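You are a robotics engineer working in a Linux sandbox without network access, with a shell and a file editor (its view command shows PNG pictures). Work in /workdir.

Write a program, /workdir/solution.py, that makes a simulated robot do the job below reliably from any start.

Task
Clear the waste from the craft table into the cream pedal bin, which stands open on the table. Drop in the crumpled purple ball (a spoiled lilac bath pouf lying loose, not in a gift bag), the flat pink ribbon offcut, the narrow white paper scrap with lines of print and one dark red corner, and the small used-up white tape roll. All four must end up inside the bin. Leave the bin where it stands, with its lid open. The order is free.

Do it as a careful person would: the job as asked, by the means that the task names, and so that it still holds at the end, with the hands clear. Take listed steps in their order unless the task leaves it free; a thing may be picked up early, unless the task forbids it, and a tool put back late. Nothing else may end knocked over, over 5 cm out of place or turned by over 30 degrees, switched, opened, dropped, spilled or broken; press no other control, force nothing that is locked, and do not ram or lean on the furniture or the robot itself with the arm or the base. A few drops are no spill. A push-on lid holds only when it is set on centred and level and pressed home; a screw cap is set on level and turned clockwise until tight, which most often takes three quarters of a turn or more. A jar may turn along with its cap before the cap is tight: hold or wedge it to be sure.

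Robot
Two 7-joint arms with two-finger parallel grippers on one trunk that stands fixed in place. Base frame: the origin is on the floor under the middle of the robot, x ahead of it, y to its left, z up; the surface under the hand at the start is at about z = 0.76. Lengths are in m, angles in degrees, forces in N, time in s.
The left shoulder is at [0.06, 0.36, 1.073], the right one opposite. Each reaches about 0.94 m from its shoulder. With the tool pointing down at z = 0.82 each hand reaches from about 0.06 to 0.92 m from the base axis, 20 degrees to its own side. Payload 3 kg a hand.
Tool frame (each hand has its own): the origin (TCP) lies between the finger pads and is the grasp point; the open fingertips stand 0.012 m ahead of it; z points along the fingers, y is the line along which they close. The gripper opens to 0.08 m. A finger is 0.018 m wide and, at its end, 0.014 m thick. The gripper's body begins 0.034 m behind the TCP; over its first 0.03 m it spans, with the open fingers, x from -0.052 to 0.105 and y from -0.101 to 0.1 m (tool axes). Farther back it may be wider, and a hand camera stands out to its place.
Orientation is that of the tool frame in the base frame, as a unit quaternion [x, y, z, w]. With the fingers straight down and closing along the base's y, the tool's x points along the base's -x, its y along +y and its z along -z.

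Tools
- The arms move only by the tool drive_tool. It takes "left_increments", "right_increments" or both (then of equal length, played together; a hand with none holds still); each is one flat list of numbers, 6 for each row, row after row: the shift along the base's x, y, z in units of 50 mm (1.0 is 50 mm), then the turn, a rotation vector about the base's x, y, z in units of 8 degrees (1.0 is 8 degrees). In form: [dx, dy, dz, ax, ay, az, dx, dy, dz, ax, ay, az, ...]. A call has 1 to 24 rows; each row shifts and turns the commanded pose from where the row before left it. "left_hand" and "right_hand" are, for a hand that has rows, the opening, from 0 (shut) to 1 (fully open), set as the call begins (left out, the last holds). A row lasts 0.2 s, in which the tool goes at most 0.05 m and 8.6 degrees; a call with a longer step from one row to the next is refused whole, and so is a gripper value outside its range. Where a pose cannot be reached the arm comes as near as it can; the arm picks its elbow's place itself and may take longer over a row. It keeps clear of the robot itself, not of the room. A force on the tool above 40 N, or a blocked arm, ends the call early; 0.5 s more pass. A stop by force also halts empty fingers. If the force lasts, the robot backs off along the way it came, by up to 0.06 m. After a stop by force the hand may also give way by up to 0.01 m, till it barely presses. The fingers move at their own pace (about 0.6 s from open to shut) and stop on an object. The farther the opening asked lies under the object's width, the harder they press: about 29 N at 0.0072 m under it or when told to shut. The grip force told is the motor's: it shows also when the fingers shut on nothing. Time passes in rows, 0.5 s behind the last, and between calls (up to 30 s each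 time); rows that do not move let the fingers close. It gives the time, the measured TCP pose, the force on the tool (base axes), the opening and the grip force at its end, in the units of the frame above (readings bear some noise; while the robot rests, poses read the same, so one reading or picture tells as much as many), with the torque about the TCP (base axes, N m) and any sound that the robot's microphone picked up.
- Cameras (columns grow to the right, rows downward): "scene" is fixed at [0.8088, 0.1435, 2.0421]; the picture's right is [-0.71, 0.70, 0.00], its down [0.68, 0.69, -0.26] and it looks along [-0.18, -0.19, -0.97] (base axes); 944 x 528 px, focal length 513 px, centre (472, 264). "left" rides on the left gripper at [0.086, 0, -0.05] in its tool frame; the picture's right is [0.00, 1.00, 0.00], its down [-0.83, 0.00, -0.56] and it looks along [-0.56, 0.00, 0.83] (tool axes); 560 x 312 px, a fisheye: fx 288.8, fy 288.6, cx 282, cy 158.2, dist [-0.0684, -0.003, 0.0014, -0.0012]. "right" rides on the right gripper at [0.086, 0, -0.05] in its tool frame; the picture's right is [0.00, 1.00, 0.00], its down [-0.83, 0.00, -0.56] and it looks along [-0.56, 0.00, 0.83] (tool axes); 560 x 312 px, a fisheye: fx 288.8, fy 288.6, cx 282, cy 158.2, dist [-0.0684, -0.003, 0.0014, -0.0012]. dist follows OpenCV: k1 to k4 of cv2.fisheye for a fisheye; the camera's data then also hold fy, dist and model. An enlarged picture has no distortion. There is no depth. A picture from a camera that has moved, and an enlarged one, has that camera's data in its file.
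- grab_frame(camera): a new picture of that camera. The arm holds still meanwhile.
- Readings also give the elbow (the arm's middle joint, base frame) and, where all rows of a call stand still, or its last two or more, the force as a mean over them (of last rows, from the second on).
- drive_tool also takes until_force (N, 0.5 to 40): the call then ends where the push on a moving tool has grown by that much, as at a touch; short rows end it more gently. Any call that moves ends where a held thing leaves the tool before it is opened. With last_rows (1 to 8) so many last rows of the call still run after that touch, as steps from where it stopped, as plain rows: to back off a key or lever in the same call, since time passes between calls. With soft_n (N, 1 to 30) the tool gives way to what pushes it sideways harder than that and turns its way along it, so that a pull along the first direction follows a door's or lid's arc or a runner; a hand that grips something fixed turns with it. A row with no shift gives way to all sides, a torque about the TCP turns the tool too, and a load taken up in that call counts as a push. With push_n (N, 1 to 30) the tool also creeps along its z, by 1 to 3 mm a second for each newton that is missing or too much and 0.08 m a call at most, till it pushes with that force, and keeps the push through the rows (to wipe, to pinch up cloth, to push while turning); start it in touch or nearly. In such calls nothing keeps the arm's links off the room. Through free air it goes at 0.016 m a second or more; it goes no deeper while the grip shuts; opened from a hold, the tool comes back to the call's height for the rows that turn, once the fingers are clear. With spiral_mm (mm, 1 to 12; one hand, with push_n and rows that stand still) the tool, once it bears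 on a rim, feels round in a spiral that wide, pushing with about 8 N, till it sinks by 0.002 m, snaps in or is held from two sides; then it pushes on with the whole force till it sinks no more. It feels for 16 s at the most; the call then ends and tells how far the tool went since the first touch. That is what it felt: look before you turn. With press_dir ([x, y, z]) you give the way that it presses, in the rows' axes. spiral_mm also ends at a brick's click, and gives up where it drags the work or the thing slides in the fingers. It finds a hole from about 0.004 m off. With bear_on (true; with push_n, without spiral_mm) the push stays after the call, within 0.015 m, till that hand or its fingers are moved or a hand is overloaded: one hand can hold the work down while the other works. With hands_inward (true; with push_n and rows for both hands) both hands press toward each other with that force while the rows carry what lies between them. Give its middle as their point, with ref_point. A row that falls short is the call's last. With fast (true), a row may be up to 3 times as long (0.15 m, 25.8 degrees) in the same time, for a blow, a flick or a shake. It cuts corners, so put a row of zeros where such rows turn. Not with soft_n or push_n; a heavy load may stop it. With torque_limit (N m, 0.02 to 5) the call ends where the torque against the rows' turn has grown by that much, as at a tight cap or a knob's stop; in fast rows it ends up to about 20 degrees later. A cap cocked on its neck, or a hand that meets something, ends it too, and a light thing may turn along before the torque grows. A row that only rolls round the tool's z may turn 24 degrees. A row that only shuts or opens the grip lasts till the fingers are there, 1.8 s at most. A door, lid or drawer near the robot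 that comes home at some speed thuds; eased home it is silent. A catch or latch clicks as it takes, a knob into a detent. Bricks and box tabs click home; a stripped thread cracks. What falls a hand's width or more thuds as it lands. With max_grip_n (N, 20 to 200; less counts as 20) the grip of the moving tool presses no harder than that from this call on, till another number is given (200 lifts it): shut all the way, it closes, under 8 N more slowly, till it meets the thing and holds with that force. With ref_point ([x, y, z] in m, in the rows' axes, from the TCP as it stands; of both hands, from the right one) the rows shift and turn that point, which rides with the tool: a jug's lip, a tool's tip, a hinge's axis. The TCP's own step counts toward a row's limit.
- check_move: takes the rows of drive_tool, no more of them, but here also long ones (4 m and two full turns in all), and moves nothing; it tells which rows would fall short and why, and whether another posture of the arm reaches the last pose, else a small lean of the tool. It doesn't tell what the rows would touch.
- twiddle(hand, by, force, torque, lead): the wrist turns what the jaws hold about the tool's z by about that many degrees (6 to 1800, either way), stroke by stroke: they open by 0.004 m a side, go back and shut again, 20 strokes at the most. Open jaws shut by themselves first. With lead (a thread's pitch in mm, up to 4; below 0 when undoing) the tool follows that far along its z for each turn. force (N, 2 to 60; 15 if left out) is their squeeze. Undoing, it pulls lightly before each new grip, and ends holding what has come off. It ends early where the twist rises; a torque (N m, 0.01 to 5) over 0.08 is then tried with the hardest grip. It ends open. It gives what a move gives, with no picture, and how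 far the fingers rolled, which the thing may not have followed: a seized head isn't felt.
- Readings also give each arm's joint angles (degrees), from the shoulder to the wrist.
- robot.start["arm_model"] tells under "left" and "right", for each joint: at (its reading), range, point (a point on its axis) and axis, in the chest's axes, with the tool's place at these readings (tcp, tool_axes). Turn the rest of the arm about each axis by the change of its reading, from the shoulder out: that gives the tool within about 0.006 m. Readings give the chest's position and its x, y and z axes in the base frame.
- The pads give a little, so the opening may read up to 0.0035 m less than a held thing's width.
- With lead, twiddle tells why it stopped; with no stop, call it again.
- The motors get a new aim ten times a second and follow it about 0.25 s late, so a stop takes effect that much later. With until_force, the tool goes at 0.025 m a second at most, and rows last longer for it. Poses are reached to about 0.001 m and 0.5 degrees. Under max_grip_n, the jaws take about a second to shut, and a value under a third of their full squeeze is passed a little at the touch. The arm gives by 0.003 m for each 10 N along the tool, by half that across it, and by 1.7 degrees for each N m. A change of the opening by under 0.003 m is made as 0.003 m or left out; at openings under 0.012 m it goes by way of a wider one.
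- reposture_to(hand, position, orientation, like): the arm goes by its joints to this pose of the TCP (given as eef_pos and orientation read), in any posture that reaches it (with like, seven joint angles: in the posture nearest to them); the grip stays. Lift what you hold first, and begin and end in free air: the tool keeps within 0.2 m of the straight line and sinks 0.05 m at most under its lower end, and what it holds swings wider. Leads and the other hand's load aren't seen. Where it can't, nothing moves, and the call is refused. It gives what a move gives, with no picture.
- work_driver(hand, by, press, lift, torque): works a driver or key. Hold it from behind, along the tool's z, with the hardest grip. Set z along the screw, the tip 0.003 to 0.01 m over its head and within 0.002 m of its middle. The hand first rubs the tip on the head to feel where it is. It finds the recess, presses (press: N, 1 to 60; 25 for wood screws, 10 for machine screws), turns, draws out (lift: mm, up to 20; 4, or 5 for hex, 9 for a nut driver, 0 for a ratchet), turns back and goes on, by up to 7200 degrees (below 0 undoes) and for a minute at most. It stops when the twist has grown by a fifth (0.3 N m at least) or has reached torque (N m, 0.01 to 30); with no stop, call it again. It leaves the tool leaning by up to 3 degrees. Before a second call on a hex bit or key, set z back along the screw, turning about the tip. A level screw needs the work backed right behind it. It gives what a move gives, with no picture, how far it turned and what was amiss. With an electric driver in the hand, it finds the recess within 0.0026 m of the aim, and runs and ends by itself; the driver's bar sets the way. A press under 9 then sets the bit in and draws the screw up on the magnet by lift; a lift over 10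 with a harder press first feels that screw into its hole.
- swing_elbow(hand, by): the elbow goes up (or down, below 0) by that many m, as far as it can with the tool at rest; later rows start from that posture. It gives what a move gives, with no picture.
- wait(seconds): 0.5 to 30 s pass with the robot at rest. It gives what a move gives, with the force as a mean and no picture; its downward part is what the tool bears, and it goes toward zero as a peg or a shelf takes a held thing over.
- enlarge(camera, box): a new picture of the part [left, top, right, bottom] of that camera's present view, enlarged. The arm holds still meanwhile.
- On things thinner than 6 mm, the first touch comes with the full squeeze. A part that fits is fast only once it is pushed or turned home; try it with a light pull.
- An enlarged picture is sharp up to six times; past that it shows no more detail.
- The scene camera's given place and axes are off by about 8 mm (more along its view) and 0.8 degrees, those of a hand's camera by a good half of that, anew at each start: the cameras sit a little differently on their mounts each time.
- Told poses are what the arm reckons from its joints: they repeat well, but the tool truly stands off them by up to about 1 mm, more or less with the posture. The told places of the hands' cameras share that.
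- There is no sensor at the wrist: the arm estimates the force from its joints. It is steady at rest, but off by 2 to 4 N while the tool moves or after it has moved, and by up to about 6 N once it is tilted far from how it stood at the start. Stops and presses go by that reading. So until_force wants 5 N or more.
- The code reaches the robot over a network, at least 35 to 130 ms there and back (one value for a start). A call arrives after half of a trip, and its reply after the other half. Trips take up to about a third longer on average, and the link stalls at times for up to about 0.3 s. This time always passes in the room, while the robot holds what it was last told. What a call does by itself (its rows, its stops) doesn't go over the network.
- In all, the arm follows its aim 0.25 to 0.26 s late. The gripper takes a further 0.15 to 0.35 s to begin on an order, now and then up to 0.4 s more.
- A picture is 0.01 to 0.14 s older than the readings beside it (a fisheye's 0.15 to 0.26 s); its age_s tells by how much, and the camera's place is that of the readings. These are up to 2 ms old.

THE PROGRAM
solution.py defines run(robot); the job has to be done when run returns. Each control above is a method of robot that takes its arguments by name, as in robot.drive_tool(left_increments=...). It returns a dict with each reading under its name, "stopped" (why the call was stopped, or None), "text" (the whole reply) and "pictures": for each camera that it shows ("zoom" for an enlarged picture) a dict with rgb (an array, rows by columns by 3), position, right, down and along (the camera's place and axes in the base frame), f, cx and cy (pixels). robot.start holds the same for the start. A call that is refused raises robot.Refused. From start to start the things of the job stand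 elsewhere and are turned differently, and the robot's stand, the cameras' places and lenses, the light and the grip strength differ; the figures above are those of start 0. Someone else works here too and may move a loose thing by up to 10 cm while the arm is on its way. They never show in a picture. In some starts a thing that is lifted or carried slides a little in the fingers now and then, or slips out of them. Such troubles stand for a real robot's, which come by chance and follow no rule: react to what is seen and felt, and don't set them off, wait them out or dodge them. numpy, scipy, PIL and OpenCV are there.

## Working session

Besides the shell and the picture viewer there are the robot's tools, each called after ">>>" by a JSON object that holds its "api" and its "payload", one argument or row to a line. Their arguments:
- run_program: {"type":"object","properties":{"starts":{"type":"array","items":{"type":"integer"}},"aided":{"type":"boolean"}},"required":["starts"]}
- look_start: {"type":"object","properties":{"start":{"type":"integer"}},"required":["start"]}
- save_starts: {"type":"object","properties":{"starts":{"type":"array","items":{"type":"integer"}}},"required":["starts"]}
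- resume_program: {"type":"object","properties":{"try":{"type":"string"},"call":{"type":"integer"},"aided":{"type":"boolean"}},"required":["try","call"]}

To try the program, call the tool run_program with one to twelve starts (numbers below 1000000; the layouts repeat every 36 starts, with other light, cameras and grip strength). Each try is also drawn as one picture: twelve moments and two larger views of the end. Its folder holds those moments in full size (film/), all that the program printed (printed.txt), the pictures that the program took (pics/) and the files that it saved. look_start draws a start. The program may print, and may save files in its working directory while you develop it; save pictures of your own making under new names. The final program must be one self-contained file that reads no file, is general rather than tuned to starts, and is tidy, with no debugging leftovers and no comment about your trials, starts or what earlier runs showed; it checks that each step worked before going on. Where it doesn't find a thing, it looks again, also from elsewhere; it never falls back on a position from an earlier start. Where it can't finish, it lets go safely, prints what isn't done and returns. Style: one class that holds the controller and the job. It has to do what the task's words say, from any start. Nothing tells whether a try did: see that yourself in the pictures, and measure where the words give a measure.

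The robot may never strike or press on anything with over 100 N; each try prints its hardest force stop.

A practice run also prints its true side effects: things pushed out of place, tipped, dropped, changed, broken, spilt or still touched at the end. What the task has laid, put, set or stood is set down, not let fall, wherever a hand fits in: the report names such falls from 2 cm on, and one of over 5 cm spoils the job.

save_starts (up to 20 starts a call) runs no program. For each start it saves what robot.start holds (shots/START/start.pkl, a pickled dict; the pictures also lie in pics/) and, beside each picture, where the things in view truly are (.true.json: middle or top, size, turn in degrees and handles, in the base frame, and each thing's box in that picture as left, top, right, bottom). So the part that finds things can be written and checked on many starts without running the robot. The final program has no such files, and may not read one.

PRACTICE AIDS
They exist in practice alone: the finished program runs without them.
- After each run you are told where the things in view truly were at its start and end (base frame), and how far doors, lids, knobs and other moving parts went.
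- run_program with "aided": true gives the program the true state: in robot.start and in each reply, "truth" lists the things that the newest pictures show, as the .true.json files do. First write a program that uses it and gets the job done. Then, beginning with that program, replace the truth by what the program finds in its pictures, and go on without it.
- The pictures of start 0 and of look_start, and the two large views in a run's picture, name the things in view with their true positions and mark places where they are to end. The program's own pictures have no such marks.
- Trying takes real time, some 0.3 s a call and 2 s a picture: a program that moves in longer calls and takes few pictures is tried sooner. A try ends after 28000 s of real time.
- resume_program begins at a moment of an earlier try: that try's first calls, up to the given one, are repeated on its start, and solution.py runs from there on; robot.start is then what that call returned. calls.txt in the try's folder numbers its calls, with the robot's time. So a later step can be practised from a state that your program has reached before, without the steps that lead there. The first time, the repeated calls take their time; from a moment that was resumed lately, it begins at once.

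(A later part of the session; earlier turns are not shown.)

```bash
cd /workdir; cat > tab.py <<'E'
import pickle, json, numpy as np, sys
for s in range(40):
    d=pickle.load(open(f'shots/{s}/start.pkl','rb'))
    T={}
    for c in ['scene','left','right']:
        for t in json.load(open(f'shots/{s}/pics/000_{c}.true.json'))['things']:
            T.setdefault(t['name'],dict(t,cams=''))['cams']+=c[0]
    print(s,'L',d['left_eef_pos'],'R',d['right_eef_pos'],'cam',d['pictures']['scene']['position'],d['pictures']['scene']['f'],d['pictures']['scene']['rgb'].shape, d['chest position'])
    for n in sorted(T):
        t=T[n]
        print('   ',n,t['cams'],t['centre'],t.get('size',''),t.get('yaw',''),t.get('tilt',''),t.get('foot_top_z',''),t.get('top_z',''),t.get('now',''))
E
python3 tab.py
```

```text
0 L [0.4575, 0.1619, 1.3691] R [0.4461, -0.2634, 1.3371] cam [0.8088 0.1435 2.0421] 513.3 (528, 944, 3) [-0.0001, -0.0002, 1.0731]
    packed bath pouf slr [0.652, -0.321, 0.772] [0.07, 0.024, 0.096] 0.0 93 [0.752, 0.792]  
    paper scrap slr [0.833, -0.352, 0.761]     0.761 
    pedal bin slr [0.575, -0.019, 0.932] [0.25, 0.25, 0.345] 97.0 0 [0.76, 1.105]  
    pedal bin lid slr [0.428, -0.037, 1.234]      94.0
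    ribbon offcut slr [0.84, -0.217, 0.762]     0.77 
    tape roll slr [0.814, 0.316, 0.769] [0.043, 0.043, 0.019] -55.0 0 [0.76, 0.779]  
1 L [0.4624, 0.4534, 1.3857] R [0.4842, -0.0199, 1.317] cam [0.7929 0.308  2.0007] 596.1 (528, 944, 3) [-0.0, -0.0001, 1.0731]
    empty gift bag back handle slr [0.415, -0.248, 1.007] [0.033, 0.091, 0.15] -88.0 1 [0.932, 1.083]  
    empty gift bag front handle slr [0.415, -0.281, 1.001] [0.031, 0.091, 0.139] -90.0 3 [0.931, 1.072]  
    packed bath pouf slr [0.452, -0.021, 0.772] [0.07, 0.024, 0.096] 0.0 93 [0.752, 0.792]  
    paper scrap slr [0.633, -0.052, 0.761]     0.761 
    pedal bin slr [0.378, 0.339, 0.932] [0.25, 0.25, 0.345] -141.0 0 [0.76, 1.105]  
    pedal bin lid slr [0.471, 0.223, 1.234]      94.0
    ribbon offcut slr [0.64, 0.083, 0.762]     0.77 
    tape roll slr [0.549, 0.68, 0.769] [0.043, 0.043, 0.019] -46.0 0 [0.76, 0.779]  
2 L [0.4774, 0.0863, 1.3164] R [0.3976, -0.2779, 1.3975] cam [0.0643 0.0046 2.0072] 725.3 (528, 944, 3) [-0.0001, 0.0, 1.0729]
    packed bath pouf slr [0.452, -0.321, 0.772] [0.07, 0.024, 0.096] 0.0 93 [0.752, 0.792]  
    paper scrap slr [0.633, -0.352, 0.761]     0.761 
    pedal bin slr [0.433, 0.052, 0.933] [0.25, 0.25, 0.345] 111.0 0 [0.76, 1.105]  
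    pedal bin lid slr [0.295, -0.002, 1.234]      94.0
    ribbon offcut slr [0.64, -0.217, 0.762]     0.77 
    tape roll slr [0.679, 0.4, 0.769] [0.043, 0.043, 0.019] 161.0 0 [0.76, 0.779]  
3 L [0.4641, 0.1429, 1.3456] R [0.4465, -0.2837, 1.328] cam [0.7772 0.126  1.9864] 619.3 (528, 944, 3) [-0.0, 0.0002, 1.0729]
    empty gift bag back handle slr [0.515, -0.548, 1.007] [0.033, 0.091, 0.15] -88.0 1 [0.932, 1.083]  
    empty gift bag front handle slr [0.515, -0.581, 1.001] [0.031, 0.091, 0.139] -90.0 3 [0.931, 1.072]  
    packed bath pouf slr [0.552, -0.321, 0.772] [0.07, 0.024, 0.096] 0.0 93 [0.752, 0.792]  
    paper scrap slr [0.733, -0.352, 0.761]     0.761 
    pedal bin slr [0.544, 0.004, 0.933] [0.25, 0.25, 0.345] 4.0 0 [0.76, 1.105]  
    pedal bin lid slr [0.534, 0.152, 1.234]      94.0
    ribbon offcut slr [0.74, -0.217, 0.762]     0.77 
    tape roll slr [0.691, 0.224, 0.769] [0.043, 0.043, 0.019] -145.0 0 [0.76, 0.779]  
4 L [0.3349, -0.0196, 1.3649] R [0.404, -0.4465, 1.3326] cam [ 0.8632 -0.1665  2.0127] 659.8 (528, 944, 3) [0.0003, 0.0001, 1.0728]
    empty gift bag back handle slr [0.565, -0.698, 1.007] [0.033, 0.091, 0.15] -88.0 1 [0.932, 1.083]  
    packed bath pouf slr [0.602, -0.471, 0.772] [0.07, 0.024, 0.096] 0.0 93 [0.752, 0.792]  
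    paper scrap slr [0.783, -0.502, 0.761]     0.761 
    pedal bin slr [0.568, -0.151, 0.933] [0.25, 0.25, 0.345] -16.0 0 [0.76, 1.105]  
    pedal bin lid slr [0.608, -0.009, 1.234]      94.0
    ribbon offcut slr [0.79, -0.367, 0.762]     0.77 
    tape roll slr [0.708, 0.089, 0.769] [0.043, 0.043, 0.019] -59.0 0 [0.76, 0.779]  
5 L [0.4677, 0.1284, 1.3738] R [0.4279, -0.2289, 1.3684] cam [0.6597 0.368  1.9636] 691.2 (528, 944, 3) [0.0, 0.0, 1.073]
    packed bath pouf slr [0.602, -0.271, 0.772] [0.07, 0.024, 0.096] 0.0 93 [0.752, 0.792]  
    paper scrap slr [0.783, -0.302, 0.761]     0.761 
    pedal bin slr [0.586, 0.095, 0.933] [0.25, 0.25, 0.345] 8.0 0 [0.76, 1.105]  
    pedal bin lid slr [0.565, 0.241, 1.234]      94.0
    ribbon offcut slr [0.79, -0.167, 0.762]     0.77 
    tape roll slr [0.738, 0.3, 0.769] [0.043, 0.043, 0.019] -105.0 0 [0.76, 0.779]  
6 L [0.4061, 0.0531, 1.373] R [0.5504, -0.3388, 1.3291] cam [0.5802 0.0361 2.1312] 725.3 (528, 944, 3) [0.0001, 0.0001, 1.073]
    empty gift bag back handle slr [0.465, -0.598, 1.007] [0.033, 0.091, 0.15] -88.0 1 [0.932, 1.083]  
    empty gift bag front handle slr [0.465, -0.631, 1.001] [0.031, 0.091, 0.139] -90.0 3 [0.931, 1.072]  
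    packed bath pouf slr [0.502, -0.371, 0.772] [0.07, 0.024, 0.096] 0.0 93 [0.752, 0.792]  
    paper scrap slr [0.682, -0.402, 0.761]     0.761 
    pedal bin slr [0.432, -0.052, 0.932] [0.25, 0.25, 0.345] -60.0 0 [0.76, 1.105]  
    pedal bin lid slr [0.56, 0.023, 1.234]      94.0
    ribbon offcut slr [0.69, -0.267, 0.762]     0.77 
    tape roll slr [0.583, 0.434, 0.769] [0.043, 0.043, 0.019] -77.0 0 [0.76, 0.779]  
7 L [0.4509, 0.1782, 1.4125] R [0.4305, -0.2245, 1.4253] cam [ 0.6162 -0.2688  2.008 ] 493.8 (528, 944, 3) [0.0001, -0.0, 1.0729]
    packed bath pouf slr [0.502, -0.271, 0.772] [0.07, 0.024, 0.096] 0.0 93 [0.752, 0.792]  
    paper scrap slr [0.683, -0.302, 0.761]     0.761 
    pedal bin slr [0.407, 0.126, 0.932] [0.25, 0.25, 0.345] -174.0 0 [0.76, 1.105]  
    pedal bin lid slr [0.422, -0.021, 1.234]      94.0
    ribbon offcut slr [0.69, -0.167, 0.762]     0.77 
    tape roll slr [0.701, 0.369, 0.769] [0.043, 0.043, 0.019] 163.0 0 [0.76, 0.779]  
8 L [0.3976, 0.1008, 1.4053] R [0.525, -0.315, 1.3616] cam [ 0.7292 -0.1583  2.0098] 488.7 (528, 944, 3) [0.0001, -0.0001, 1.0729]
    empty gift bag back handle slr [0.465, -0.498, 1.007] [0.033, 0.091, 0.15] -88.0 1 [0.932, 1.083]  
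    empty gift bag front handle slr [0.465, -0.531, 1.001] [0.031, 0.091, 0.139] -90.0 3 [0.931, 1.072]  
    packed bath pouf slr [0.502, -0.271, 0.772] [0.07, 0.024, 0.096] 0.0 93 [0.752, 0.792]  
    paper scrap slr [0.683, -0.302, 0.761]     0.761 
    pedal bin slr [0.416, 0.085, 0.932] [0.25, 0.25, 0.345] 135.0 0 [0.76, 1.105]  
    pedal bin lid slr [0.312, -0.02, 1.234]      94.0
    ribbon offcut slr [0.69, -0.167, 0.762]     0.77 
    tape roll slr [0.575, 0.359, 0.769] [0.043, 0.043, 0.019] 22.0 0 [0.76, 0.779]  
9 L [0.3996, 0.0933, 1.4171] R [0.4924, -0.3362, 1.3877] cam [0.5223 0.2155 2.0852] 581.1 (528, 944, 3) [0.0, -0.0, 1.0732]
    packed bath pouf slr [0.502, -0.371, 0.772] [0.07, 0.024, 0.096] 0.0 93 [0.752, 0.792]  
    paper scrap slr [0.682, -0.402, 0.761]     0.761 
    pedal bin slr [0.406, 0.065, 0.932] [0.25, 0.25, 0.345] 164.0 0 [0.76, 1.105]  
    pedal bin lid slr [0.365, -0.077, 1.234]      94.0
    ribbon offcut slr [0.69, -0.267, 0.762]     0.77 
    tape roll slr [0.673, 0.353, 0.769] [0.043, 0.043, 0.019] -131.0 0 [0.76, 0.779]  
10 L [0.4248, 0.3996, 1.3553] R [0.4765, -0.0903, 1.3452] cam [0.5332 0.16   2.0275] 595.3 (528, 944, 3) [-0.0002, 0.0, 1.0731]
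    empty gift bag back handle slr [0.415, -0.248, 1.007] [0.033, 0.091, 0.15] -88.0 1 [0.932, 1.083]  
    empty gift bag front handle slr [0.415, -0.281, 1.001] [0.031, 0.091, 0.139] -90.0 3 [0.931, 1.072]  
    packed bath pouf slr [0.452, -0.021, 0.772] [0.07, 0.024, 0.096] 0.0 93 [0.752, 0.792]  
    paper scrap slr [0.633, -0.052, 0.761]     0.761 
    pedal bin slr [0.379, 0.238, 0.932] [0.25, 0.25, 0.345] 158.0 0 [0.76, 1.105]  
    pedal bin lid slr [0.323, 0.101, 1.234]      94.0
    ribbon offcut slr [0.64, 0.083, 0.762]     0.77 
    tape roll slr [0.538, 0.568, 0.769] [0.043, 0.043, 0.019] -97.0 0 [0.76, 0.779]  
11 L [0.4752, 0.0994, 1.3411] R [0.4212, -0.2417, 1.411] cam [0.4404 0.009  2.0752] 684.0 (528, 944, 3) [0.0, -0.0002, 1.0732]
    packed bath pouf slr [0.602, -0.371, 0.772] [0.07, 0.024, 0.096] 0.0 93 [0.752, 0.792]  
    paper scrap slr [0.783, -0.402, 0.761]     0.761 
    pedal bin slr [0.56, -0.035, 0.932] [0.25, 0.25, 0.345] 13.0 0 [0.76, 1.105]  
    pedal bin lid slr [0.526, 0.109, 1.234]      94.0
    ribbon offcut slr [0.79, -0.267, 0.762]     0.77 
    tape roll slr [0.809, 0.318, 0.769] [0.043, 0.043, 0.019] 13.0 0 [0.76, 0.779]  
12 L [0.4807, 0.0631, 1.3329] R [0.5341, -0.369, 1.3685] cam [0.9366 0.0124 2.032 ] 725.3 (528, 944, 3) [0.0001, 0.0001, 1.0731]
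    empty gift bag back handle slr [0.565, -0.598, 1.007] [0.033, 0.091, 0.15] -88.0 1 [0.932, 1.083]  
    empty gift bag front handle slr [0.565, -0.631, 1.001] [0.031, 0.091, 0.139] -90.0 3 [0.931, 1.072]  
    packed bath pouf slr [0.602, -0.371, 0.772] [0.07, 0.024, 0.096] 0.0 93 [0.752, 0.792]  
    paper scrap slr [0.783, -0.402, 0.761]     0.761 
    pedal bin slr [0.581, 0.056, 0.932] [0.25, 0.25, 0.345] -28.0 0 [0.76, 1.105]  
    pedal bin lid slr [0.651, 0.186, 1.234]      94.0
    ribbon offcut slr [0.79, -0.267, 0.762]     0.77 
    tape roll slr [0.716, 0.368, 0.769] [0.043, 0.043, 0.019] -170.0 0 [0.76, 0.779]  
13 L [0.3861, 0.1412, 1.4201] R [0.558, -0.3009, 1.3525] cam [0.5827 0.317  2.0495] 592.7 (528, 944, 3) [-0.0001, -0.0, 1.073]
    empty gift bag back handle slr [0.515, -0.448, 1.007] [0.033, 0.091, 0.15] -88.0 1 [0.932, 1.083]  
    empty gift bag front handle slr [0.515, -0.481, 1.001] [0.031, 0.091, 0.139] -90.0 3 [0.931, 1.072]  
    packed bath pouf slr [0.552, -0.221, 0.772] [0.07, 0.024, 0.096] 0.0 93 [0.752, 0.792]  
    paper scrap slr [0.733, -0.252, 0.761]     0.761 
    pedal bin slr [0.534, 0.094, 0.933] [0.25, 0.25, 0.345] 7.0 0 [0.76, 1.105]  
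    pedal bin lid slr [0.516, 0.241, 1.234]      94.0
    ribbon offcut slr [0.74, -0.117, 0.762]     0.77 
    tape roll slr [0.67, 0.48, 0.769] [0.043, 0.043, 0.019] -62.0 0 [0.76, 0.779]  
14 L [0.3911, 0.1251, 1.4185] R [0.4724, -0.3234, 1.3802] cam [ 0.7923 -0.0835  2.0355] 725.3 (528, 944, 3) [-0.0, -0.0, 1.073]
    packed bath pouf slr [0.652, -0.321, 0.772] [0.07, 0.024, 0.096] 0.0 93 [0.752, 0.792]  
    paper scrap slr [0.833, -0.352, 0.761]     0.761 
    pedal bin slr [0.574, 0.019, 0.932] [0.25, 0.25, 0.345] 129.0 0 [0.76, 1.105]  
    pedal bin lid slr [0.459, -0.074, 1.234]      94.0
    ribbon offcut slr [0.84, -0.217, 0.762]     0.77 
    tape roll slr [0.811, 0.246, 0.769] [0.043, 0.043, 0.019] -50.0 0 [0.76, 0.779]  
15 L [0.398, 0.101, 1.3902] R [0.4277, -0.2293, 1.3868] cam [ 0.4853 -0.1597  2.0173] 594.6 (528, 944, 3) [0.0, 0.0001, 1.0729]
    empty gift bag back handle slr [0.415, -0.448, 1.007] [0.033, 0.091, 0.15] -88.0 1 [0.932, 1.083]  
    packed bath pouf slr [0.452, -0.221, 0.772] [0.07, 0.024, 0.096] 0.0 93 [0.752, 0.792]  
    paper scrap slr [0.633, -0.252, 0.761]     0.761 
    pedal bin slr [0.392, 0.094, 0.932] [0.25, 0.25, 0.345] -161.0 0 [0.76, 1.105]  
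    pedal bin lid slr [0.441, -0.046, 1.234]      94.0
    ribbon offcut slr [0.64, -0.117, 0.762]     0.77 
    tape roll slr [0.599, 0.321, 0.769] [0.043, 0.043, 0.019] -176.0 0 [0.76, 0.779]  
16 L [0.3961, 0.1098, 1.392] R [0.4879, -0.254, 1.3539] cam [ 0.5577 -0.0865  2.0612] 479.6 (528, 944, 3) [-0.0001, -0.0001, 1.073]
    empty gift bag back handle slr [0.565, -0.498, 1.007] [0.033, 0.091, 0.15] -88.0 1 [0.932, 1.083]  
    empty gift bag front handle slr [0.565, -0.531, 1.001] [0.031, 0.091, 0.139] -90.0 3 [0.931, 1.072]  
    packed bath pouf slr [0.602, -0.271, 0.772] [0.07, 0.024, 0.096] 0.0 93 [0.752, 0.792]  
    paper scrap slr [0.783, -0.302, 0.761]     0.761 
    pedal bin slr [0.55, 0.109, 0.932] [0.25, 0.25, 0.345] -171.0 0 [0.76, 1.105]  
    pedal bin lid slr [0.574, -0.037, 1.234]      94.0
    ribbon offcut slr [0.79, -0.167, 0.762]     0.77 
    tape roll slr [0.762, 0.362, 0.769] [0.043, 0.043, 0.019] -100.0 0 [0.76, 0.779]  
17 L [0.4213, 0.4466, 1.4141] R [0.4107, 0.0018, 1.3607] cam [0.6648 0.0507 1.9896] 564.9 (528, 944, 3) [0.0003, -0.0001, 1.073]
    empty gift bag back handle slr [0.415, -0.248, 1.007] [0.033, 0.091, 0.15] -88.0 1 [0.932, 1.083]  
    empty gift bag front handle slr [0.415, -0.281, 1.001] [0.031, 0.091, 0.139] -90.0 3 [0.931, 1.072]  
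    packed bath pouf slr [0.452, -0.021, 0.772] [0.07, 0.024, 0.096] 0.0 93 [0.752, 0.792]  
    paper scrap slr [0.633, -0.052, 0.761]     0.761 
    pedal bin slr [0.388, 0.28, 0.932] [0.25, 0.25, 0.345] -120.0 0 [0.76, 1.105]  
    pedal bin lid slr [0.516, 0.206, 1.234]      94.0
    ribbon offcut slr [0.64, 0.083, 0.762]     0.77 
    tape roll slr [0.523, 0.611, 0.769] [0.043, 0.043, 0.019] -40.0 0 [0.76, 0.779]  
18 L [0.3309, -0.0592, 1.3908] R [0.4609, -0.5126, 1.396] cam [ 0.6591 -0.3644  2.1037] 725.3 (528, 944, 3) [-0.0001, 0.0001, 1.0729]
    packed bath pouf slr [0.402, -0.771, 0.772] [0.07, 0.024, 0.096] 0.0 93 [0.752, 0.792]  
    paper scrap slr [0.582, -0.802, 0.761]     0.761 
    pedal bin slr [0.363, -0.242, 0.932] [0.25, 0.25, 0.345] -13.0 0 [0.76, 1.105]  
    pedal bin lid slr [0.397, -0.098, 1.234]      94.0
    ribbon offcut slr [0.59, -0.667, 0.762]     0.77 
    tape roll slr [0.466, -0.047, 0.769] [0.043, 0.043, 0.019] -11.0 0 [0.76, 0.779]  
19 L [0.3926, 0.1198, 1.3559] R [0.5434, -0.3145, 1.3259] cam [ 0.5964 -0.0275  2.0645] 427.8 (528, 944, 3) [0.0002, -0.0001, 1.073]
    empty gift bag back handle slr [0.565, -0.498, 1.007] [0.033, 0.091, 0.15] -88.0 1 [0.932, 1.083]  
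    empty gift bag front handle slr [0.565, -0.531, 1.001] [0.031, 0.091, 0.139] -90.0 3 [0.931, 1.072]  
    packed bath pouf slr [0.602, -0.271, 0.772] [0.07, 0.024, 0.096] 0.0 93 [0.752, 0.792]  
    paper scrap slr [0.783, -0.302, 0.761]     0.761 
    pedal bin slr [0.503, 0.028, 0.932] [0.25, 0.25, 0.345] 11.0 0 [0.76, 1.105]  
    pedal bin lid slr [0.474, 0.173, 1.234]      94.0
    ribbon offcut slr [0.79, -0.167, 0.762]     0.77 
    tape roll slr [0.794, 0.341, 0.769] [0.043, 0.043, 0.019] 34.0 0 [0.76, 0.779]  
20 L [0.3898, 0.1266, 1.4195] R [0.4259, -0.233, 1.3424] cam [0.5891 0.3203 2.0513] 631.8 (528, 944, 3) [-0.0001, 0.0, 1.073]
    packed bath pouf slr [0.552, -0.321, 0.772] [0.07, 0.024, 0.096] 0.0 93 [0.752, 0.792]  
    paper scrap slr [0.733, -0.352, 0.761]     0.761 
    pedal bin slr [0.462, 0.036, 0.932] [0.25, 0.25, 0.345] -31.0 0 [0.76, 1.105]  
    pedal bin lid slr [0.538, 0.163, 1.234]      94.0
    ribbon offcut slr [0.74, -0.217, 0.762]     0.77 
    tape roll slr [0.638, 0.379, 0.769] [0.043, 0.043, 0.019] -113.0 0 [0.76, 0.779]  
21 L [0.4072, 0.054, 1.3159] R [0.4423, -0.2653, 1.4121] cam [0.3941 0.0181 2.0725] 725.3 (528, 944, 3) [0.0001, 0.0001, 1.0731]
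    packed bath pouf slr [0.552, -0.321, 0.772] [0.07, 0.024, 0.096] 0.0 93 [0.752, 0.792]  
    paper scrap slr [0.733, -0.352, 0.761]     0.761 
    pedal bin slr [0.494, -0.008, 0.932] [0.25, 0.25, 0.345] 2.0 0 [0.76, 1.105]  
    pedal bin lid slr [0.488, 0.14, 1.234]      94.0
    ribbon offcut slr [0.74, -0.217, 0.762]     0.77 
    tape roll slr [0.726, 0.323, 0.769] [0.043, 0.043, 0.019] 2.0 0 [0.76, 0.779]  
22 L [0.4679, 0.2251, 1.3738] R [0.493, -0.2545, 1.3562] cam [ 0.6286 -0.1109  2.0167] 467.5 (528, 944, 3) [-0.0, 0.0004, 1.073]
    empty gift bag back handle slr [0.415, -0.448, 1.007] [0.033, 0.091, 0.15] -88.0 1 [0.932, 1.083]  
    empty gift bag front handle slr [0.415, -0.481, 1.001] [0.031, 0.091, 0.139] -90.0 3 [0.931, 1.072]  
    packed bath pouf slr [0.452, -0.221, 0.772] [0.07, 0.024, 0.096] 0.0 93 [0.752, 0.792]  
    paper scrap slr [0.633, -0.252, 0.761]     0.761 
    pedal bin slr [0.383, 0.13, 0.932] [0.25, 0.25, 0.345] -172.0 0 [0.76, 1.105]  
    pedal bin lid slr [0.404, -0.016, 1.234]      94.0
    ribbon offcut slr [0.64, -0.117, 0.762]     0.77 
    tape roll slr [0.598, 0.387, 0.769] [0.043, 0.043, 0.019] 173.0 0 [0.76, 0.779]  
23 L [0.5085, 0.1646, 1.3377] R [0.4174, -0.2465, 1.4091] cam [ 0.8039 -0.0666  2.0191] 516.1 (528, 944, 3) [-0.0001, -0.0001, 1.0731]
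    packed bath pouf slr [0.502, -0.271, 0.772] [0.07, 0.024, 0.096] 0.0 93 [0.752, 0.792]  
    paper scrap slr [0.683, -0.302, 0.761]     0.761 
    pedal bin slr [0.426, 0.069, 0.932] [0.25, 0.25, 0.345] -74.0 0 [0.76, 1.105]  
    pedal bin lid slr [0.568, 0.111, 1.234]      94.0
    ribbon offcut slr [0.69, -0.167, 0.762]     0.77 
    tape roll slr [0.722, 0.421, 0.769] [0.043, 0.043, 0.019] 13.0 0 [0.76, 0.779]  
24 L [0.3856, 0.1415, 1.4165] R [0.5566, -0.2509, 1.3211] cam [0.4435 0.1529 2.0815] 716.6 (528, 944, 3) [0.0001, -0.0001, 1.073]
    empty gift bag back handle slr [0.615, -0.548, 1.007] [0.033, 0.091, 0.15] -88.0 1 [0.932, 1.083]  
    packed bath pouf slr [0.652, -0.321, 0.772] [0.07, 0.024, 0.096] 0.0 93 [0.752, 0.792]  
    paper scrap slr [0.833, -0.352, 0.761]     0.761 
    pedal bin slr [0.576, 0.083, 0.932] [0.25, 0.25, 0.345] 75.0 0 [0.76, 1.105]  
    pedal bin lid slr [0.433, 0.12, 1.234]      94.0
    ribbon offcut slr [0.84, -0.217, 0.762]     0.77 
    tape roll slr [0.825, 0.395, 0.769] [0.043, 0.043, 0.019] 124.0 0 [0.76, 0.779]  
25 L [0.5085, 0.1278, 1.3381] R [0.5648, -0.3751, 1.3568] cam [0.8708 0.1203 2.0003] 639.4 (528, 944, 3) [-0.0001, -0.0, 1.0729]
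    empty gift bag back handle slr [0.565, -0.598, 1.007] [0.033, 0.091, 0.15] -88.0 1 [0.932, 1.083]  
    empty gift bag front handle slr [0.565, -0.631, 1.001] [0.031, 0.091, 0.139] -90.0 3 [0.931, 1.072]  
    packed bath pouf slr [0.602, -0.371, 0.772] [0.07, 0.024, 0.096] 0.0 93 [0.752, 0.792]  
    paper scrap slr [0.782, -0.402, 0.761]     0.761 
    pedal bin slr [0.556, -0.029, 0.932] [0.25, 0.25, 0.345] 88.0 0 [0.76, 1.105]  
    pedal bin lid slr [0.408, -0.025, 1.234]      94.0
    ribbon offcut slr [0.79, -0.267, 0.762]     0.77 
    tape roll slr [0.701, 0.244, 0.769] [0.043, 0.043, 0.019] 62.0 0 [0.76, 0.779]  
26 L [0.331, 0.0608, 1.412] R [0.3835, -0.3485, 1.3975] cam [0.715  0.0939 2.0522] 597.1 (528, 944, 3) [0.0, 0.0001, 1.0732]
    packed bath pouf slr [0.452, -0.421, 0.772] [0.07, 0.024, 0.096] 0.0 93 [0.752, 0.792]  
    paper scrap slr [0.632, -0.452, 0.761]     0.761 
    pedal bin slr [0.442, 0.018, 0.932] [0.25, 0.25, 0.345] -23.0 0 [0.76, 1.105]  
    pedal bin lid slr [0.5, 0.154, 1.234]      94.0
    ribbon offcut slr [0.64, -0.317, 0.762]     0.77 
    tape roll slr [0.616, 0.303, 0.769] [0.043, 0.043, 0.019] -58.0 0 [0.76, 0.779]  
27 L [0.4341, 0.367, 1.4132] R [0.3346, 0.027, 1.3764] cam [0.5972 0.2951 2.0415] 654.4 (528, 944, 3) [-0.0001, -0.0001, 1.073]
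    empty gift bag back handle slr [0.515, -0.148, 1.007] [0.033, 0.091, 0.15] -88.0 1 [0.932, 1.083]  
    packed bath pouf slr [0.552, 0.079, 0.772] [0.07, 0.024, 0.096] 0.0 93 [0.752, 0.792]  
    paper scrap slr [0.733, 0.048, 0.761]     0.761 
    pedal bin slr [0.515, 0.331, 0.932] [0.25, 0.25, 0.345] -82.0 0 [0.76, 1.105]  
    pedal bin lid slr [0.661, 0.352, 1.234]      94.0
    ribbon offcut slr [0.74, 0.183, 0.762]     0.77 
    tape roll slr [0.633, 0.692, 0.769] [0.043, 0.043, 0.019] 152.0 0 [0.76, 0.779]  
28 L [0.4699, 0.12, 1.3481] R [0.4905, -0.31, 1.3288] cam [0.1724 0.0483 2.0876] 725.3 (528, 944, 3) [0.0001, 0.0002, 1.0729]
    empty gift bag back handle slr [0.415, -0.548, 1.007] [0.033, 0.091, 0.15] -88.0 1 [0.932, 1.083]  
    empty gift bag front handle slr [0.415, -0.581, 1.001] [0.031, 0.091, 0.139] -90.0 3 [0.931, 1.072]  
    packed bath pouf slr [0.452, -0.321, 0.772] [0.07, 0.024, 0.096] 0.0 93 [0.752, 0.792]  
    paper scrap slr [0.633, -0.352, 0.761]     0.761 
    pedal bin slr [0.371, 0.029, 0.932] [0.25, 0.25, 0.345] 170.0 0 [0.76, 1.105]  
    pedal bin lid slr [0.346, -0.117, 1.234]      94.0
    ribbon offcut slr [0.64, -0.217, 0.762]     0.77 
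    tape roll slr [0.57, 0.403, 0.769] [0.043, 0.043, 0.019] -70.0 0 [0.76, 0.779]  
29 L [0.4784, 0.4199, 1.4018] R [0.4039, -0.0739, 1.3822] cam [0.7629 0.1015 2.0643] 581.3 (528, 944, 3) [0.0002, -0.0, 1.073]
    empty gift bag back handle slr [0.515, -0.298, 1.007] [0.033, 0.091, 0.15] -88.0 1 [0.932, 1.083]  
    packed bath pouf slr [0.552, -0.071, 0.772] [0.07, 0.024, 0.096] 0.0 93 [0.752, 0.792]  
    paper scrap slr [0.733, -0.102, 0.761]     0.761 
    pedal bin slr [0.499, 0.262, 0.932] [0.25, 0.25, 0.345] -21.0 0 [0.76, 1.105]  
    pedal bin lid slr [0.552, 0.4, 1.234]      94.0
    ribbon offcut slr [0.74, 0.033, 0.762]     0.77 
    tape roll slr [0.771, 0.641, 0.769] [0.043, 0.043, 0.019] -179.0 0 [0.76, 0.779]  
30 L [0.4749, 0.0999, 1.3629] R [0.4809, -0.2945, 1.3703] cam [ 0.6371 -0.1814  2.0737] 542.6 (528, 944, 3) [0.0001, 0.0001, 1.073]
    empty gift bag back handle slr [0.515, -0.548, 1.007] [0.033, 0.091, 0.15] -88.0 1 [0.932, 1.083]  
    packed bath pouf slr [0.552, -0.321, 0.772] [0.07, 0.024, 0.096] 0.0 93 [0.752, 0.792]  
    paper scrap slr [0.733, -0.352, 0.761]     0.761 
    pedal bin slr [0.49, 0.026, 0.932] [0.25, 0.25, 0.345] 146.0 0 [0.76, 1.105]  
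    pedal bin lid slr [0.406, -0.096, 1.234]      94.0
    ribbon offcut slr [0.74, -0.217, 0.762]     0.77 
    tape roll slr [0.733, 0.426, 0.769] [0.043, 0.043, 0.019] -178.0 0 [0.76, 0.779]  
31 L [0.4613, 0.3274, 1.3272] R [0.3347, -0.0232, 1.4196] cam [0.5598 0.1551 2.046 ] 484.1 (528, 944, 3) [0.0001, -0.0001, 1.0731]
    packed bath pouf slr [0.602, 0.029, 0.772] [0.07, 0.024, 0.096] 0.0 93 [0.752, 0.792]  
    paper scrap slr [0.783, -0.002, 0.761]     0.761 
    pedal bin slr [0.493, 0.277, 0.932] [0.25, 0.25, 0.345] -171.0 0 [0.76, 1.105]  
    pedal bin lid slr [0.516, 0.131, 1.234]      94.0
    ribbon offcut slr [0.79, 0.133, 0.762]     0.77 
    tape roll slr [0.701, 0.646, 0.769] [0.043, 0.043, 0.019] 78.0 0 [0.76, 0.779]  
32 L [0.3358, -0.0029, 1.3656] R [0.367, -0.3613, 1.4218] cam [ 0.4455 -0.015   2.084 ] 530.8 (528, 944, 3) [0.0, -0.0001, 1.073]
    packed bath pouf slr [0.452, -0.421, 0.772] [0.07, 0.024, 0.096] 0.0 93 [0.752, 0.792]  
    paper scrap slr [0.633, -0.452, 0.761]     0.761 
    pedal bin slr [0.405, 0.019, 0.932] [0.25, 0.25, 0.345] 161.0 0 [0.76, 1.105]  
    pedal bin lid slr [0.357, -0.121, 1.234]      94.0
    ribbon offcut slr [0.64, -0.317, 0.762]     0.77 
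    tape roll slr [0.554, 0.222, 0.769] [0.043, 0.043, 0.019] -63.0 0 [0.76, 0.779]  
33 L [0.3837, 0.2967, 1.3568] R [0.3331, -0.0424, 1.3972] cam [0.7051 0.1606 2.0541] 634.2 (528, 944, 3) [0.0, 0.0001, 1.073]
    packed bath pouf slr [0.502, -0.071, 0.772] [0.07, 0.024, 0.096] 0.0 93 [0.752, 0.792]  
    paper scrap slr [0.683, -0.102, 0.761]     0.761 
    pedal bin slr [0.473, 0.191, 0.932] [0.25, 0.25, 0.345] -28.0 0 [0.76, 1.105]  
    pedal bin lid slr [0.543, 0.321, 1.234]      94.0
    ribbon offcut slr [0.69, 0.033, 0.762]     0.77 
    tape roll slr [0.721, 0.596, 0.769] [0.043, 0.043, 0.019] -105.0 0 [0.76, 0.779]  
34 L [0.4169, 0.2478, 1.4125] R [0.4604, -0.1515, 1.332] cam [0.4743 0.1764 2.1104] 522.9 (528, 944, 3) [-0.0, -0.0001, 1.073]
    empty gift bag back handle slr [0.515, -0.348, 1.007] [0.033, 0.091, 0.15] -88.0 1 [0.932, 1.083]  
    empty gift bag front handle slr [0.515, -0.381, 1.001] [0.031, 0.091, 0.139] -90.0 3 [0.931, 1.072]  
    packed bath pouf slr [0.552, -0.121, 0.772] [0.07, 0.024, 0.096] 0.0 93 [0.752, 0.792]  
    paper scrap slr [0.733, -0.152, 0.761]     0.761 
    pedal bin slr [0.496, 0.13, 0.932] [0.25, 0.25, 0.345] -28.0 0 [0.76, 1.105]  
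    pedal bin lid slr [0.566, 0.261, 1.234]      94.0
    ribbon offcut slr [0.74, -0.017, 0.762]     0.77 
    tape roll slr [0.636, 0.663, 0.769] [0.043, 0.043, 0.019] 67.0 0 [0.76, 0.779]  
35 L [0.4781, 0.0854, 1.3497] R [0.5023, -0.3789, 1.3349] cam [ 0.6556 -0.1585  2.0531] 519.5 (528, 944, 3) [-0.0001, -0.0001, 1.0731]
    empty gift bag back handle slr [0.515, -0.548, 1.007] [0.033, 0.091, 0.15] -88.0 1 [0.932, 1.083]  
    empty gift bag front handle slr [0.515, -0.581, 1.001] [0.031, 0.091, 0.139] -90.0 3 [0.931, 1.072]  
    packed bath pouf slr [0.552, -0.321, 0.772] [0.07, 0.024, 0.096] 0.0 93 [0.752, 0.792]  
    paper scrap slr [0.733, -0.352, 0.761]     0.761 
    pedal bin slr [0.478, 0.013, 0.932] [0.25, 0.25, 0.345] -43.0 0 [0.76, 1.105]  
    pedal bin lid slr [0.579, 0.121, 1.234]      94.0
    ribbon offcut slr [0.74, -0.217, 0.762]     0.77 
    tape roll slr [0.713, 0.324, 0.769] [0.043, 0.043, 0.019] -72.0 0 [0.76, 0.779]  
36 L [0.5029, 0.1652, 1.3211] R [0.5321, -0.3385, 1.3842] cam [ 0.824  -0.0335  2.0501] 554.1 (528, 944, 3) [0.0, 0.0002, 1.0729]
    empty gift bag back handle slr [0.615, -0.548, 1.007] [0.033, 0.091, 0.15] -88.0 1 [0.932, 1.083]  
    packed bath pouf slr [0.652, -0.321, 0.772] [0.07, 0.024, 0.096] 0.0 93 [0.752, 0.792]  
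    paper scrap slr [0.833, -0.352, 0.761]     0.761 
    pedal bin slr [0.575, -0.019, 0.932] [0.25, 0.25, 0.345] 97.0 0 [0.76, 1.105]  
    pedal bin lid slr [0.428, -0.037, 1.234]      94.0
    ribbon offcut slr [0.84, -0.217, 0.762]     0.77 
    tape roll slr [0.814, 0.316, 0.769] [0.043, 0.043, 0.019] -55.0 0 [0.76, 0.779]  
37 L [0.3708, 0.4353, 1.3471] R [0.4101, -0.0179, 1.3675] cam [0.4682 0.2905 2.0821] 662.3 (528, 944, 3) [0.0001, -0.0, 1.0729]
    empty gift bag back handle slr [0.415, -0.248, 1.007] [0.033, 0.091, 0.15] -88.0 1 [0.932, 1.083]  
    empty gift bag front handle slr [0.415, -0.281, 1.001] [0.031, 0.091, 0.139] -90.0 3 [0.931, 1.072]  
    packed bath pouf slr [0.452, -0.021, 0.772] [0.07, 0.024, 0.096] 0.0 93 [0.752, 0.792]  
    paper scrap slr [0.633, -0.052, 0.761]     0.761 
    pedal bin slr [0.378, 0.339, 0.932] [0.25, 0.25, 0.345] -141.0 0 [0.76, 1.105]  
    pedal bin lid slr [0.471, 0.223, 1.234]      94.0
    ribbon offcut slr [0.64, 0.083, 0.762]     0.77 
    tape roll slr [0.549, 0.68, 0.769] [0.043, 0.043, 0.019] -46.0 0 [0.76, 0.779]  
38 L [0.4729, 0.1086, 1.3255] R [0.4285, -0.2274, 1.4147] cam [ 0.5469 -0.2333  2.0423] 561.2 (528, 944, 3) [-0.0, 0.0, 1.073]
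    packed bath pouf slr [0.452, -0.321, 0.772] [0.07, 0.024, 0.096] 0.0 93 [0.752, 0.792]  
    paper scrap slr [0.633, -0.352, 0.761]     0.761 
    pedal bin slr [0.433, 0.052, 0.933] [0.25, 0.25, 0.345] 111.0 0 [0.76, 1.105]  
    pedal bin lid slr [0.295, -0.001, 1.234]      94.0
    ribbon offcut slr [0.64, -0.217, 0.762]     0.77 
    tape roll slr [0.679, 0.4, 0.769] [0.043, 0.043, 0.019] 161.0 0 [0.76, 0.779]  
39 L [0.3954, 0.1098, 1.4211] R [0.3856, -0.2946, 1.3842] cam [ 0.7247 -0.1042  2.0149] 710.1 (528, 944, 3) [0.0, -0.0001, 1.0732]
    packed bath pouf slr [0.552, -0.321, 0.772] [0.07, 0.024, 0.096] 0.0 93 [0.752, 0.792]  
    paper scrap slr [0.733, -0.352, 0.761]     0.761 
    pedal bin slr [0.544, 0.004, 0.933] [0.25, 0.25, 0.345] 4.0 0 [0.76, 1.105]  
    pedal bin lid slr [0.534, 0.151, 1.234]      94.0
    ribbon offcut slr [0.74, -0.217, 0.762]     0.77 
    tape roll slr [0.691, 0.224, 0.769] [0.043, 0.043, 0.019] -145.0 0 [0.76, 0.779]  
```

```bash
cd /workdir; mkdir -p v; cat > mont.py <<'E'
import pickle, numpy as np, cv2, sys
def load(s): return pickle.load(open(f'shots/{s}/start.pkl','rb'))
if __name__=='__main__':
    for k in range(0,12,4):
        ims=[load(s)['pictures']['scene']['rgb'] for s in range(k+1,k+5)]
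        m=np.vstack([np.hstack(ims[:2]),np.hstack(ims[2:])])
        cv2.imwrite(f'v/m{k}.png',m[...,::-1])
E
python3 mont.py
```

```text
(no output)
```

View /workdir/v/m0.png

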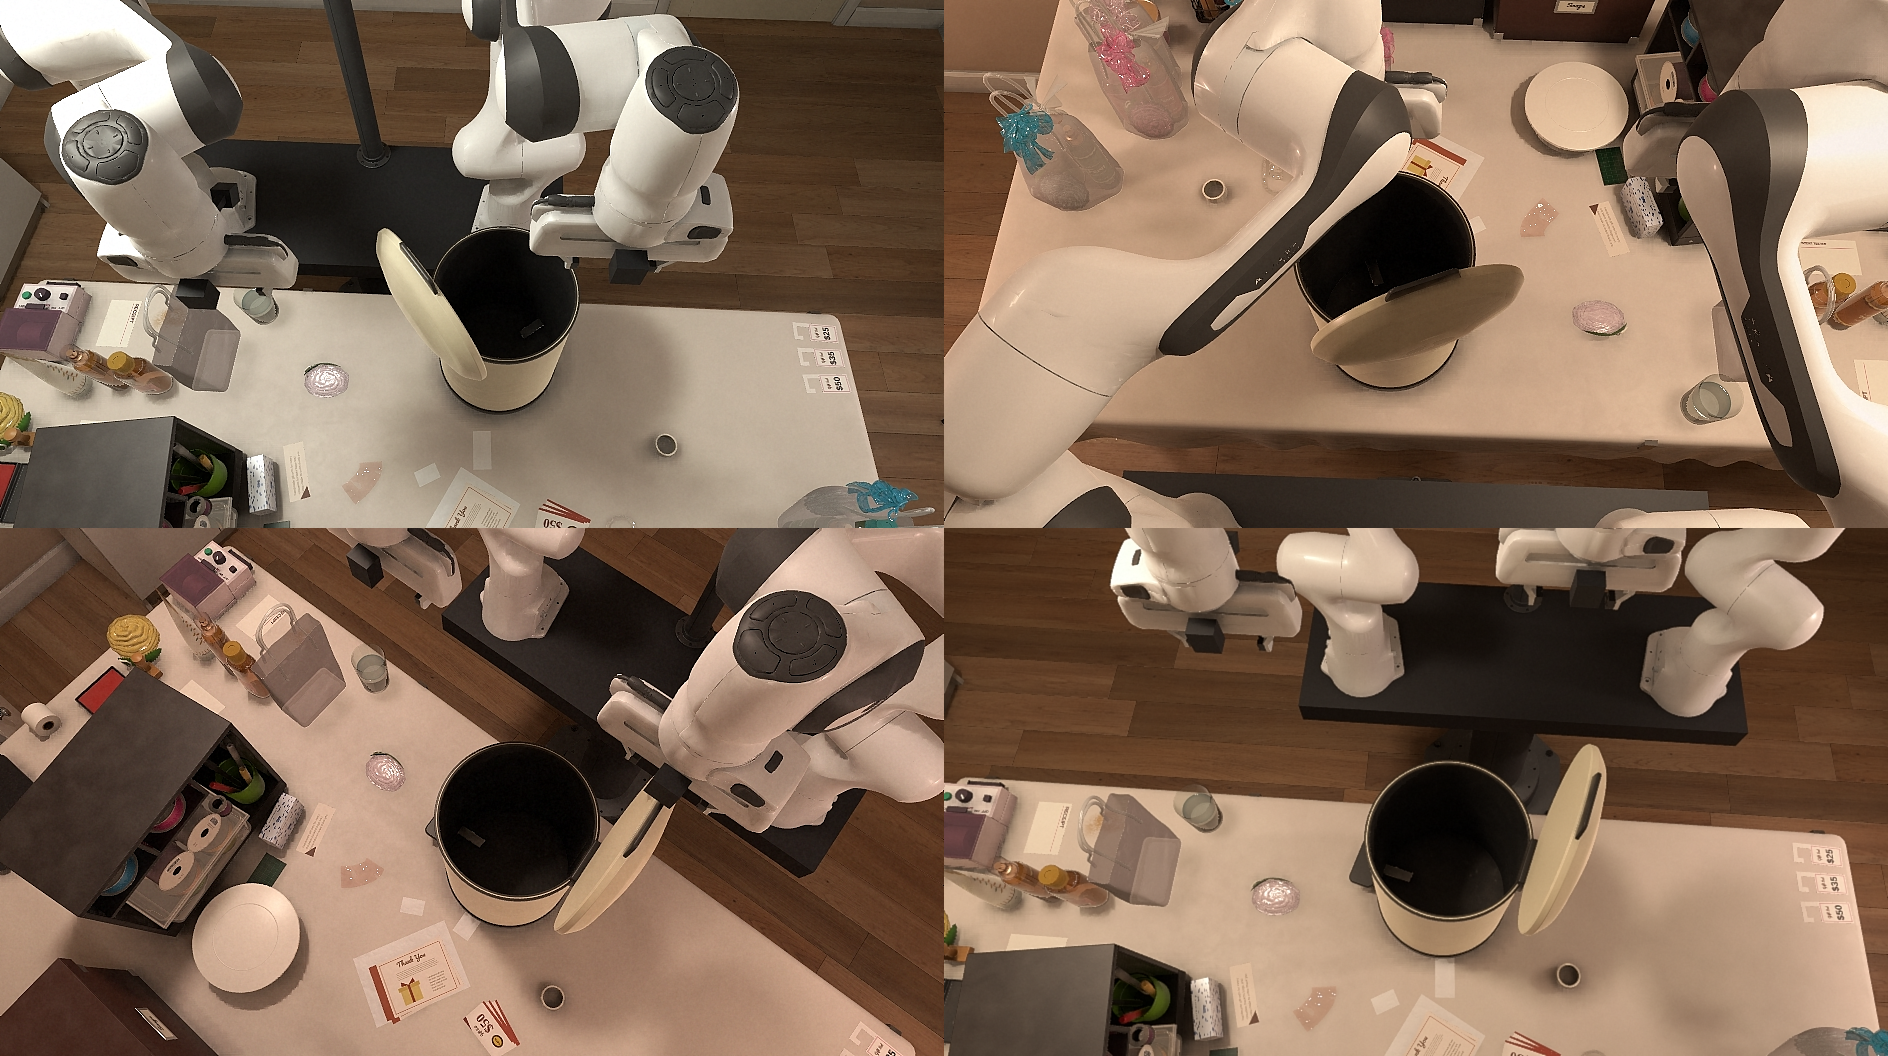

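View /workdir/v/m4.png

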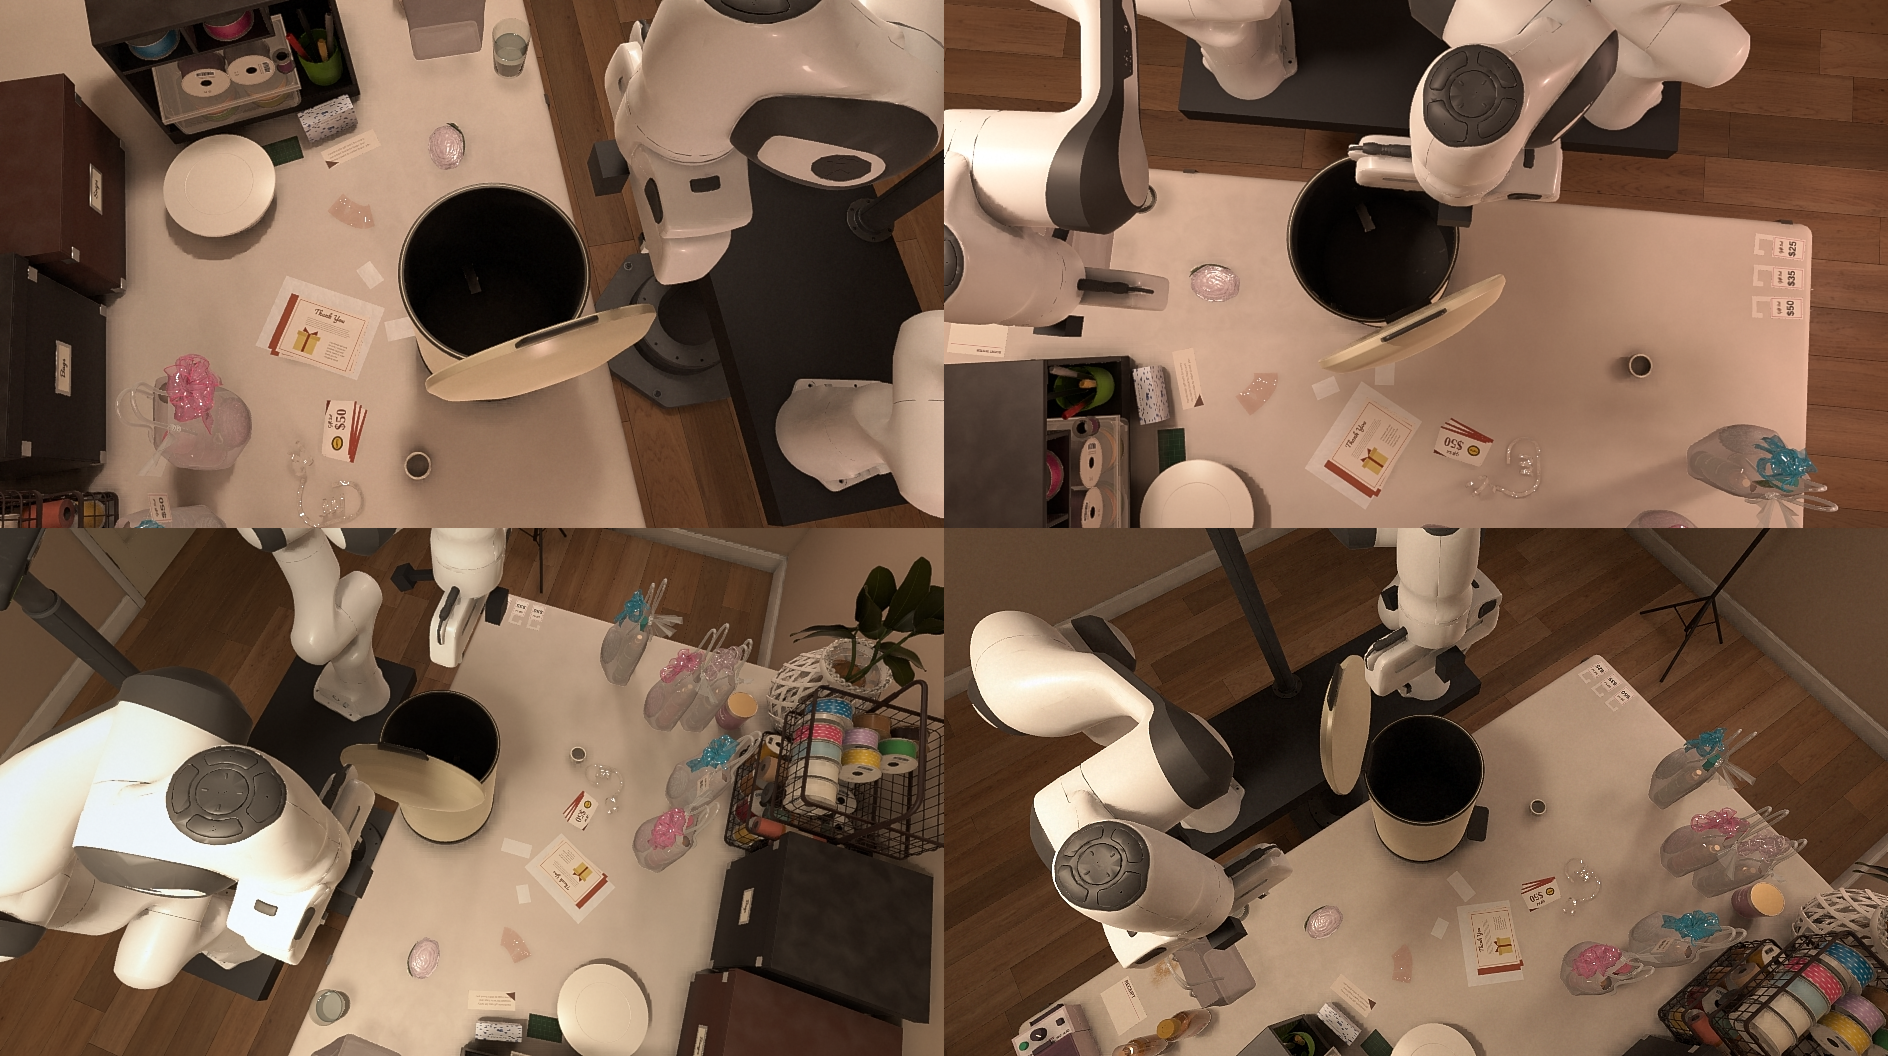

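```bash
cd /workdir; cat > base.py <<'E'
import numpy as np, cv2
from scipy.spatial.transform import Rotation as Rot
def Rdown(yaw,tilt=0):
    # yaw: heading of -tool x ; tilt>0 leans the fingers along that heading
    return Rot.from_euler('z',yaw,degrees=True)*Rot.from_euler('y',-tilt,degrees=True)*Rot.from_quat([0,1,0,0])
class B:
    def __init__(s,robot):
        s.r=robot; s.last=robot.start; s.truth={}
        s.note(robot.start)
    def note(s,r):
        if 'left_eef_pos' in r: s.last=r
        for t in r.get('truth',[]) or []:
            s.truth[t['name']]=t
        return r
    def pose(s,h): return np.array(s.last[h+'_eef_pos']),Rot.from_quat(s.last[h+'_orientation'])
    def move(s,h,p,R=None,grip=None,step=0.04,**kw):
        p0,R0=s.pose(h)
        if R is None: R=R0
        d=np.array(p)-p0; w=(R*R0.inv()).as_rotvec(degrees=True)
        n=int(max(1,np.ceil(np.linalg.norm(d)/step),np.ceil(np.linalg.norm(w)/7.5)))
        row=list(d/n/0.05)+list(w/n/8)
        while n>0:
            k=min(n,24); n-=k
            a={h+'_increments':[float(x) for x in row*k]}
            if grip is not None: a[h+'_hand']=grip
            r=s.note(s.r.drive_tool(**a,**kw))
            if r['stopped']: break
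        s.show(h,r,'move')
        return r
    def still(s,h,n,grip=None,**kw):
        a={h+'_increments':[0.0]*6*n}
        if grip is not None: a[h+'_hand']=grip
        r=s.note(s.r.drive_tool(**a,**kw)); s.show(h,r,'still'); return r
    def show(s,h,r,tag):
        print(tag,'t',r['t'],r[h+'_eef_pos'],'F',r[h+'_contact_force'],'gap',r[h+'_finger_gap'],'gf',r[h+'_grasp_force'],'q',r[h+'_joint angles'],'stop',r['stopped'],list(r.get('pictures',{})))
    def grab(s,c):
        return s.note(s.r.grab_frame(camera=c))
E
cat base.py > solution.py; cat >> solution.py <<'E'
def run(robot):
    b=B(robot)
    print(robot.start['truth'])
    for n in ['packed bath pouf','paper scrap','ribbon offcut','tape roll']:
        x=[t for t in robot.start['truth'] if t['name']==n][0]
        P=robot.start['pictures']['scene']
        v=np.array(x['centre'])-P['position']
        u=P['cx']+P['f']*(v@P['right'])/(v@P['along']); w=P['cy']+P['f']*(v@P['down'])/(v@P['along'])
        r=robot.enlarge(camera='scene',box=[int(u-60),int(w-45),int(u+60),int(w+45)])
        print(r['text']); print({k:(v if k!='rgb' else v.shape) for k,v in r['pictures']['zoom'].items()}); print(r.keys())
    h='right'
    r=b.move(h,[0.5,-0.36,1.3]); print(r['text'])
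    c=np.array(b.truth['ribbon offcut']['centre'])
    b.move(h,[c[0],c[1],1.0],Rdown(0)); b.grab(h)
    b.move(h,[c[0],c[1],0.85],Rdown(0)); r=b.grab(h); print(r['text'])
    r=robot.enlarge(camera=h,box=[140,78,420,234]);print({k:(v if k!='rgb' else v.shape) for k,v in r['pictures']['zoom'].items()})
    c=np.array(b.truth['paper scrap']['centre'])
    b.move(h,[c[0],c[1],0.88],Rdown(0)); r=b.grab(h)
    c=np.array(b.truth['packed bath pouf']['centre'])
    b.move(h,[c[0],c[1],0.88],Rdown(0)); r=b.grab(h)
    b.grab('scene')
E
```

```text
(no output)
```

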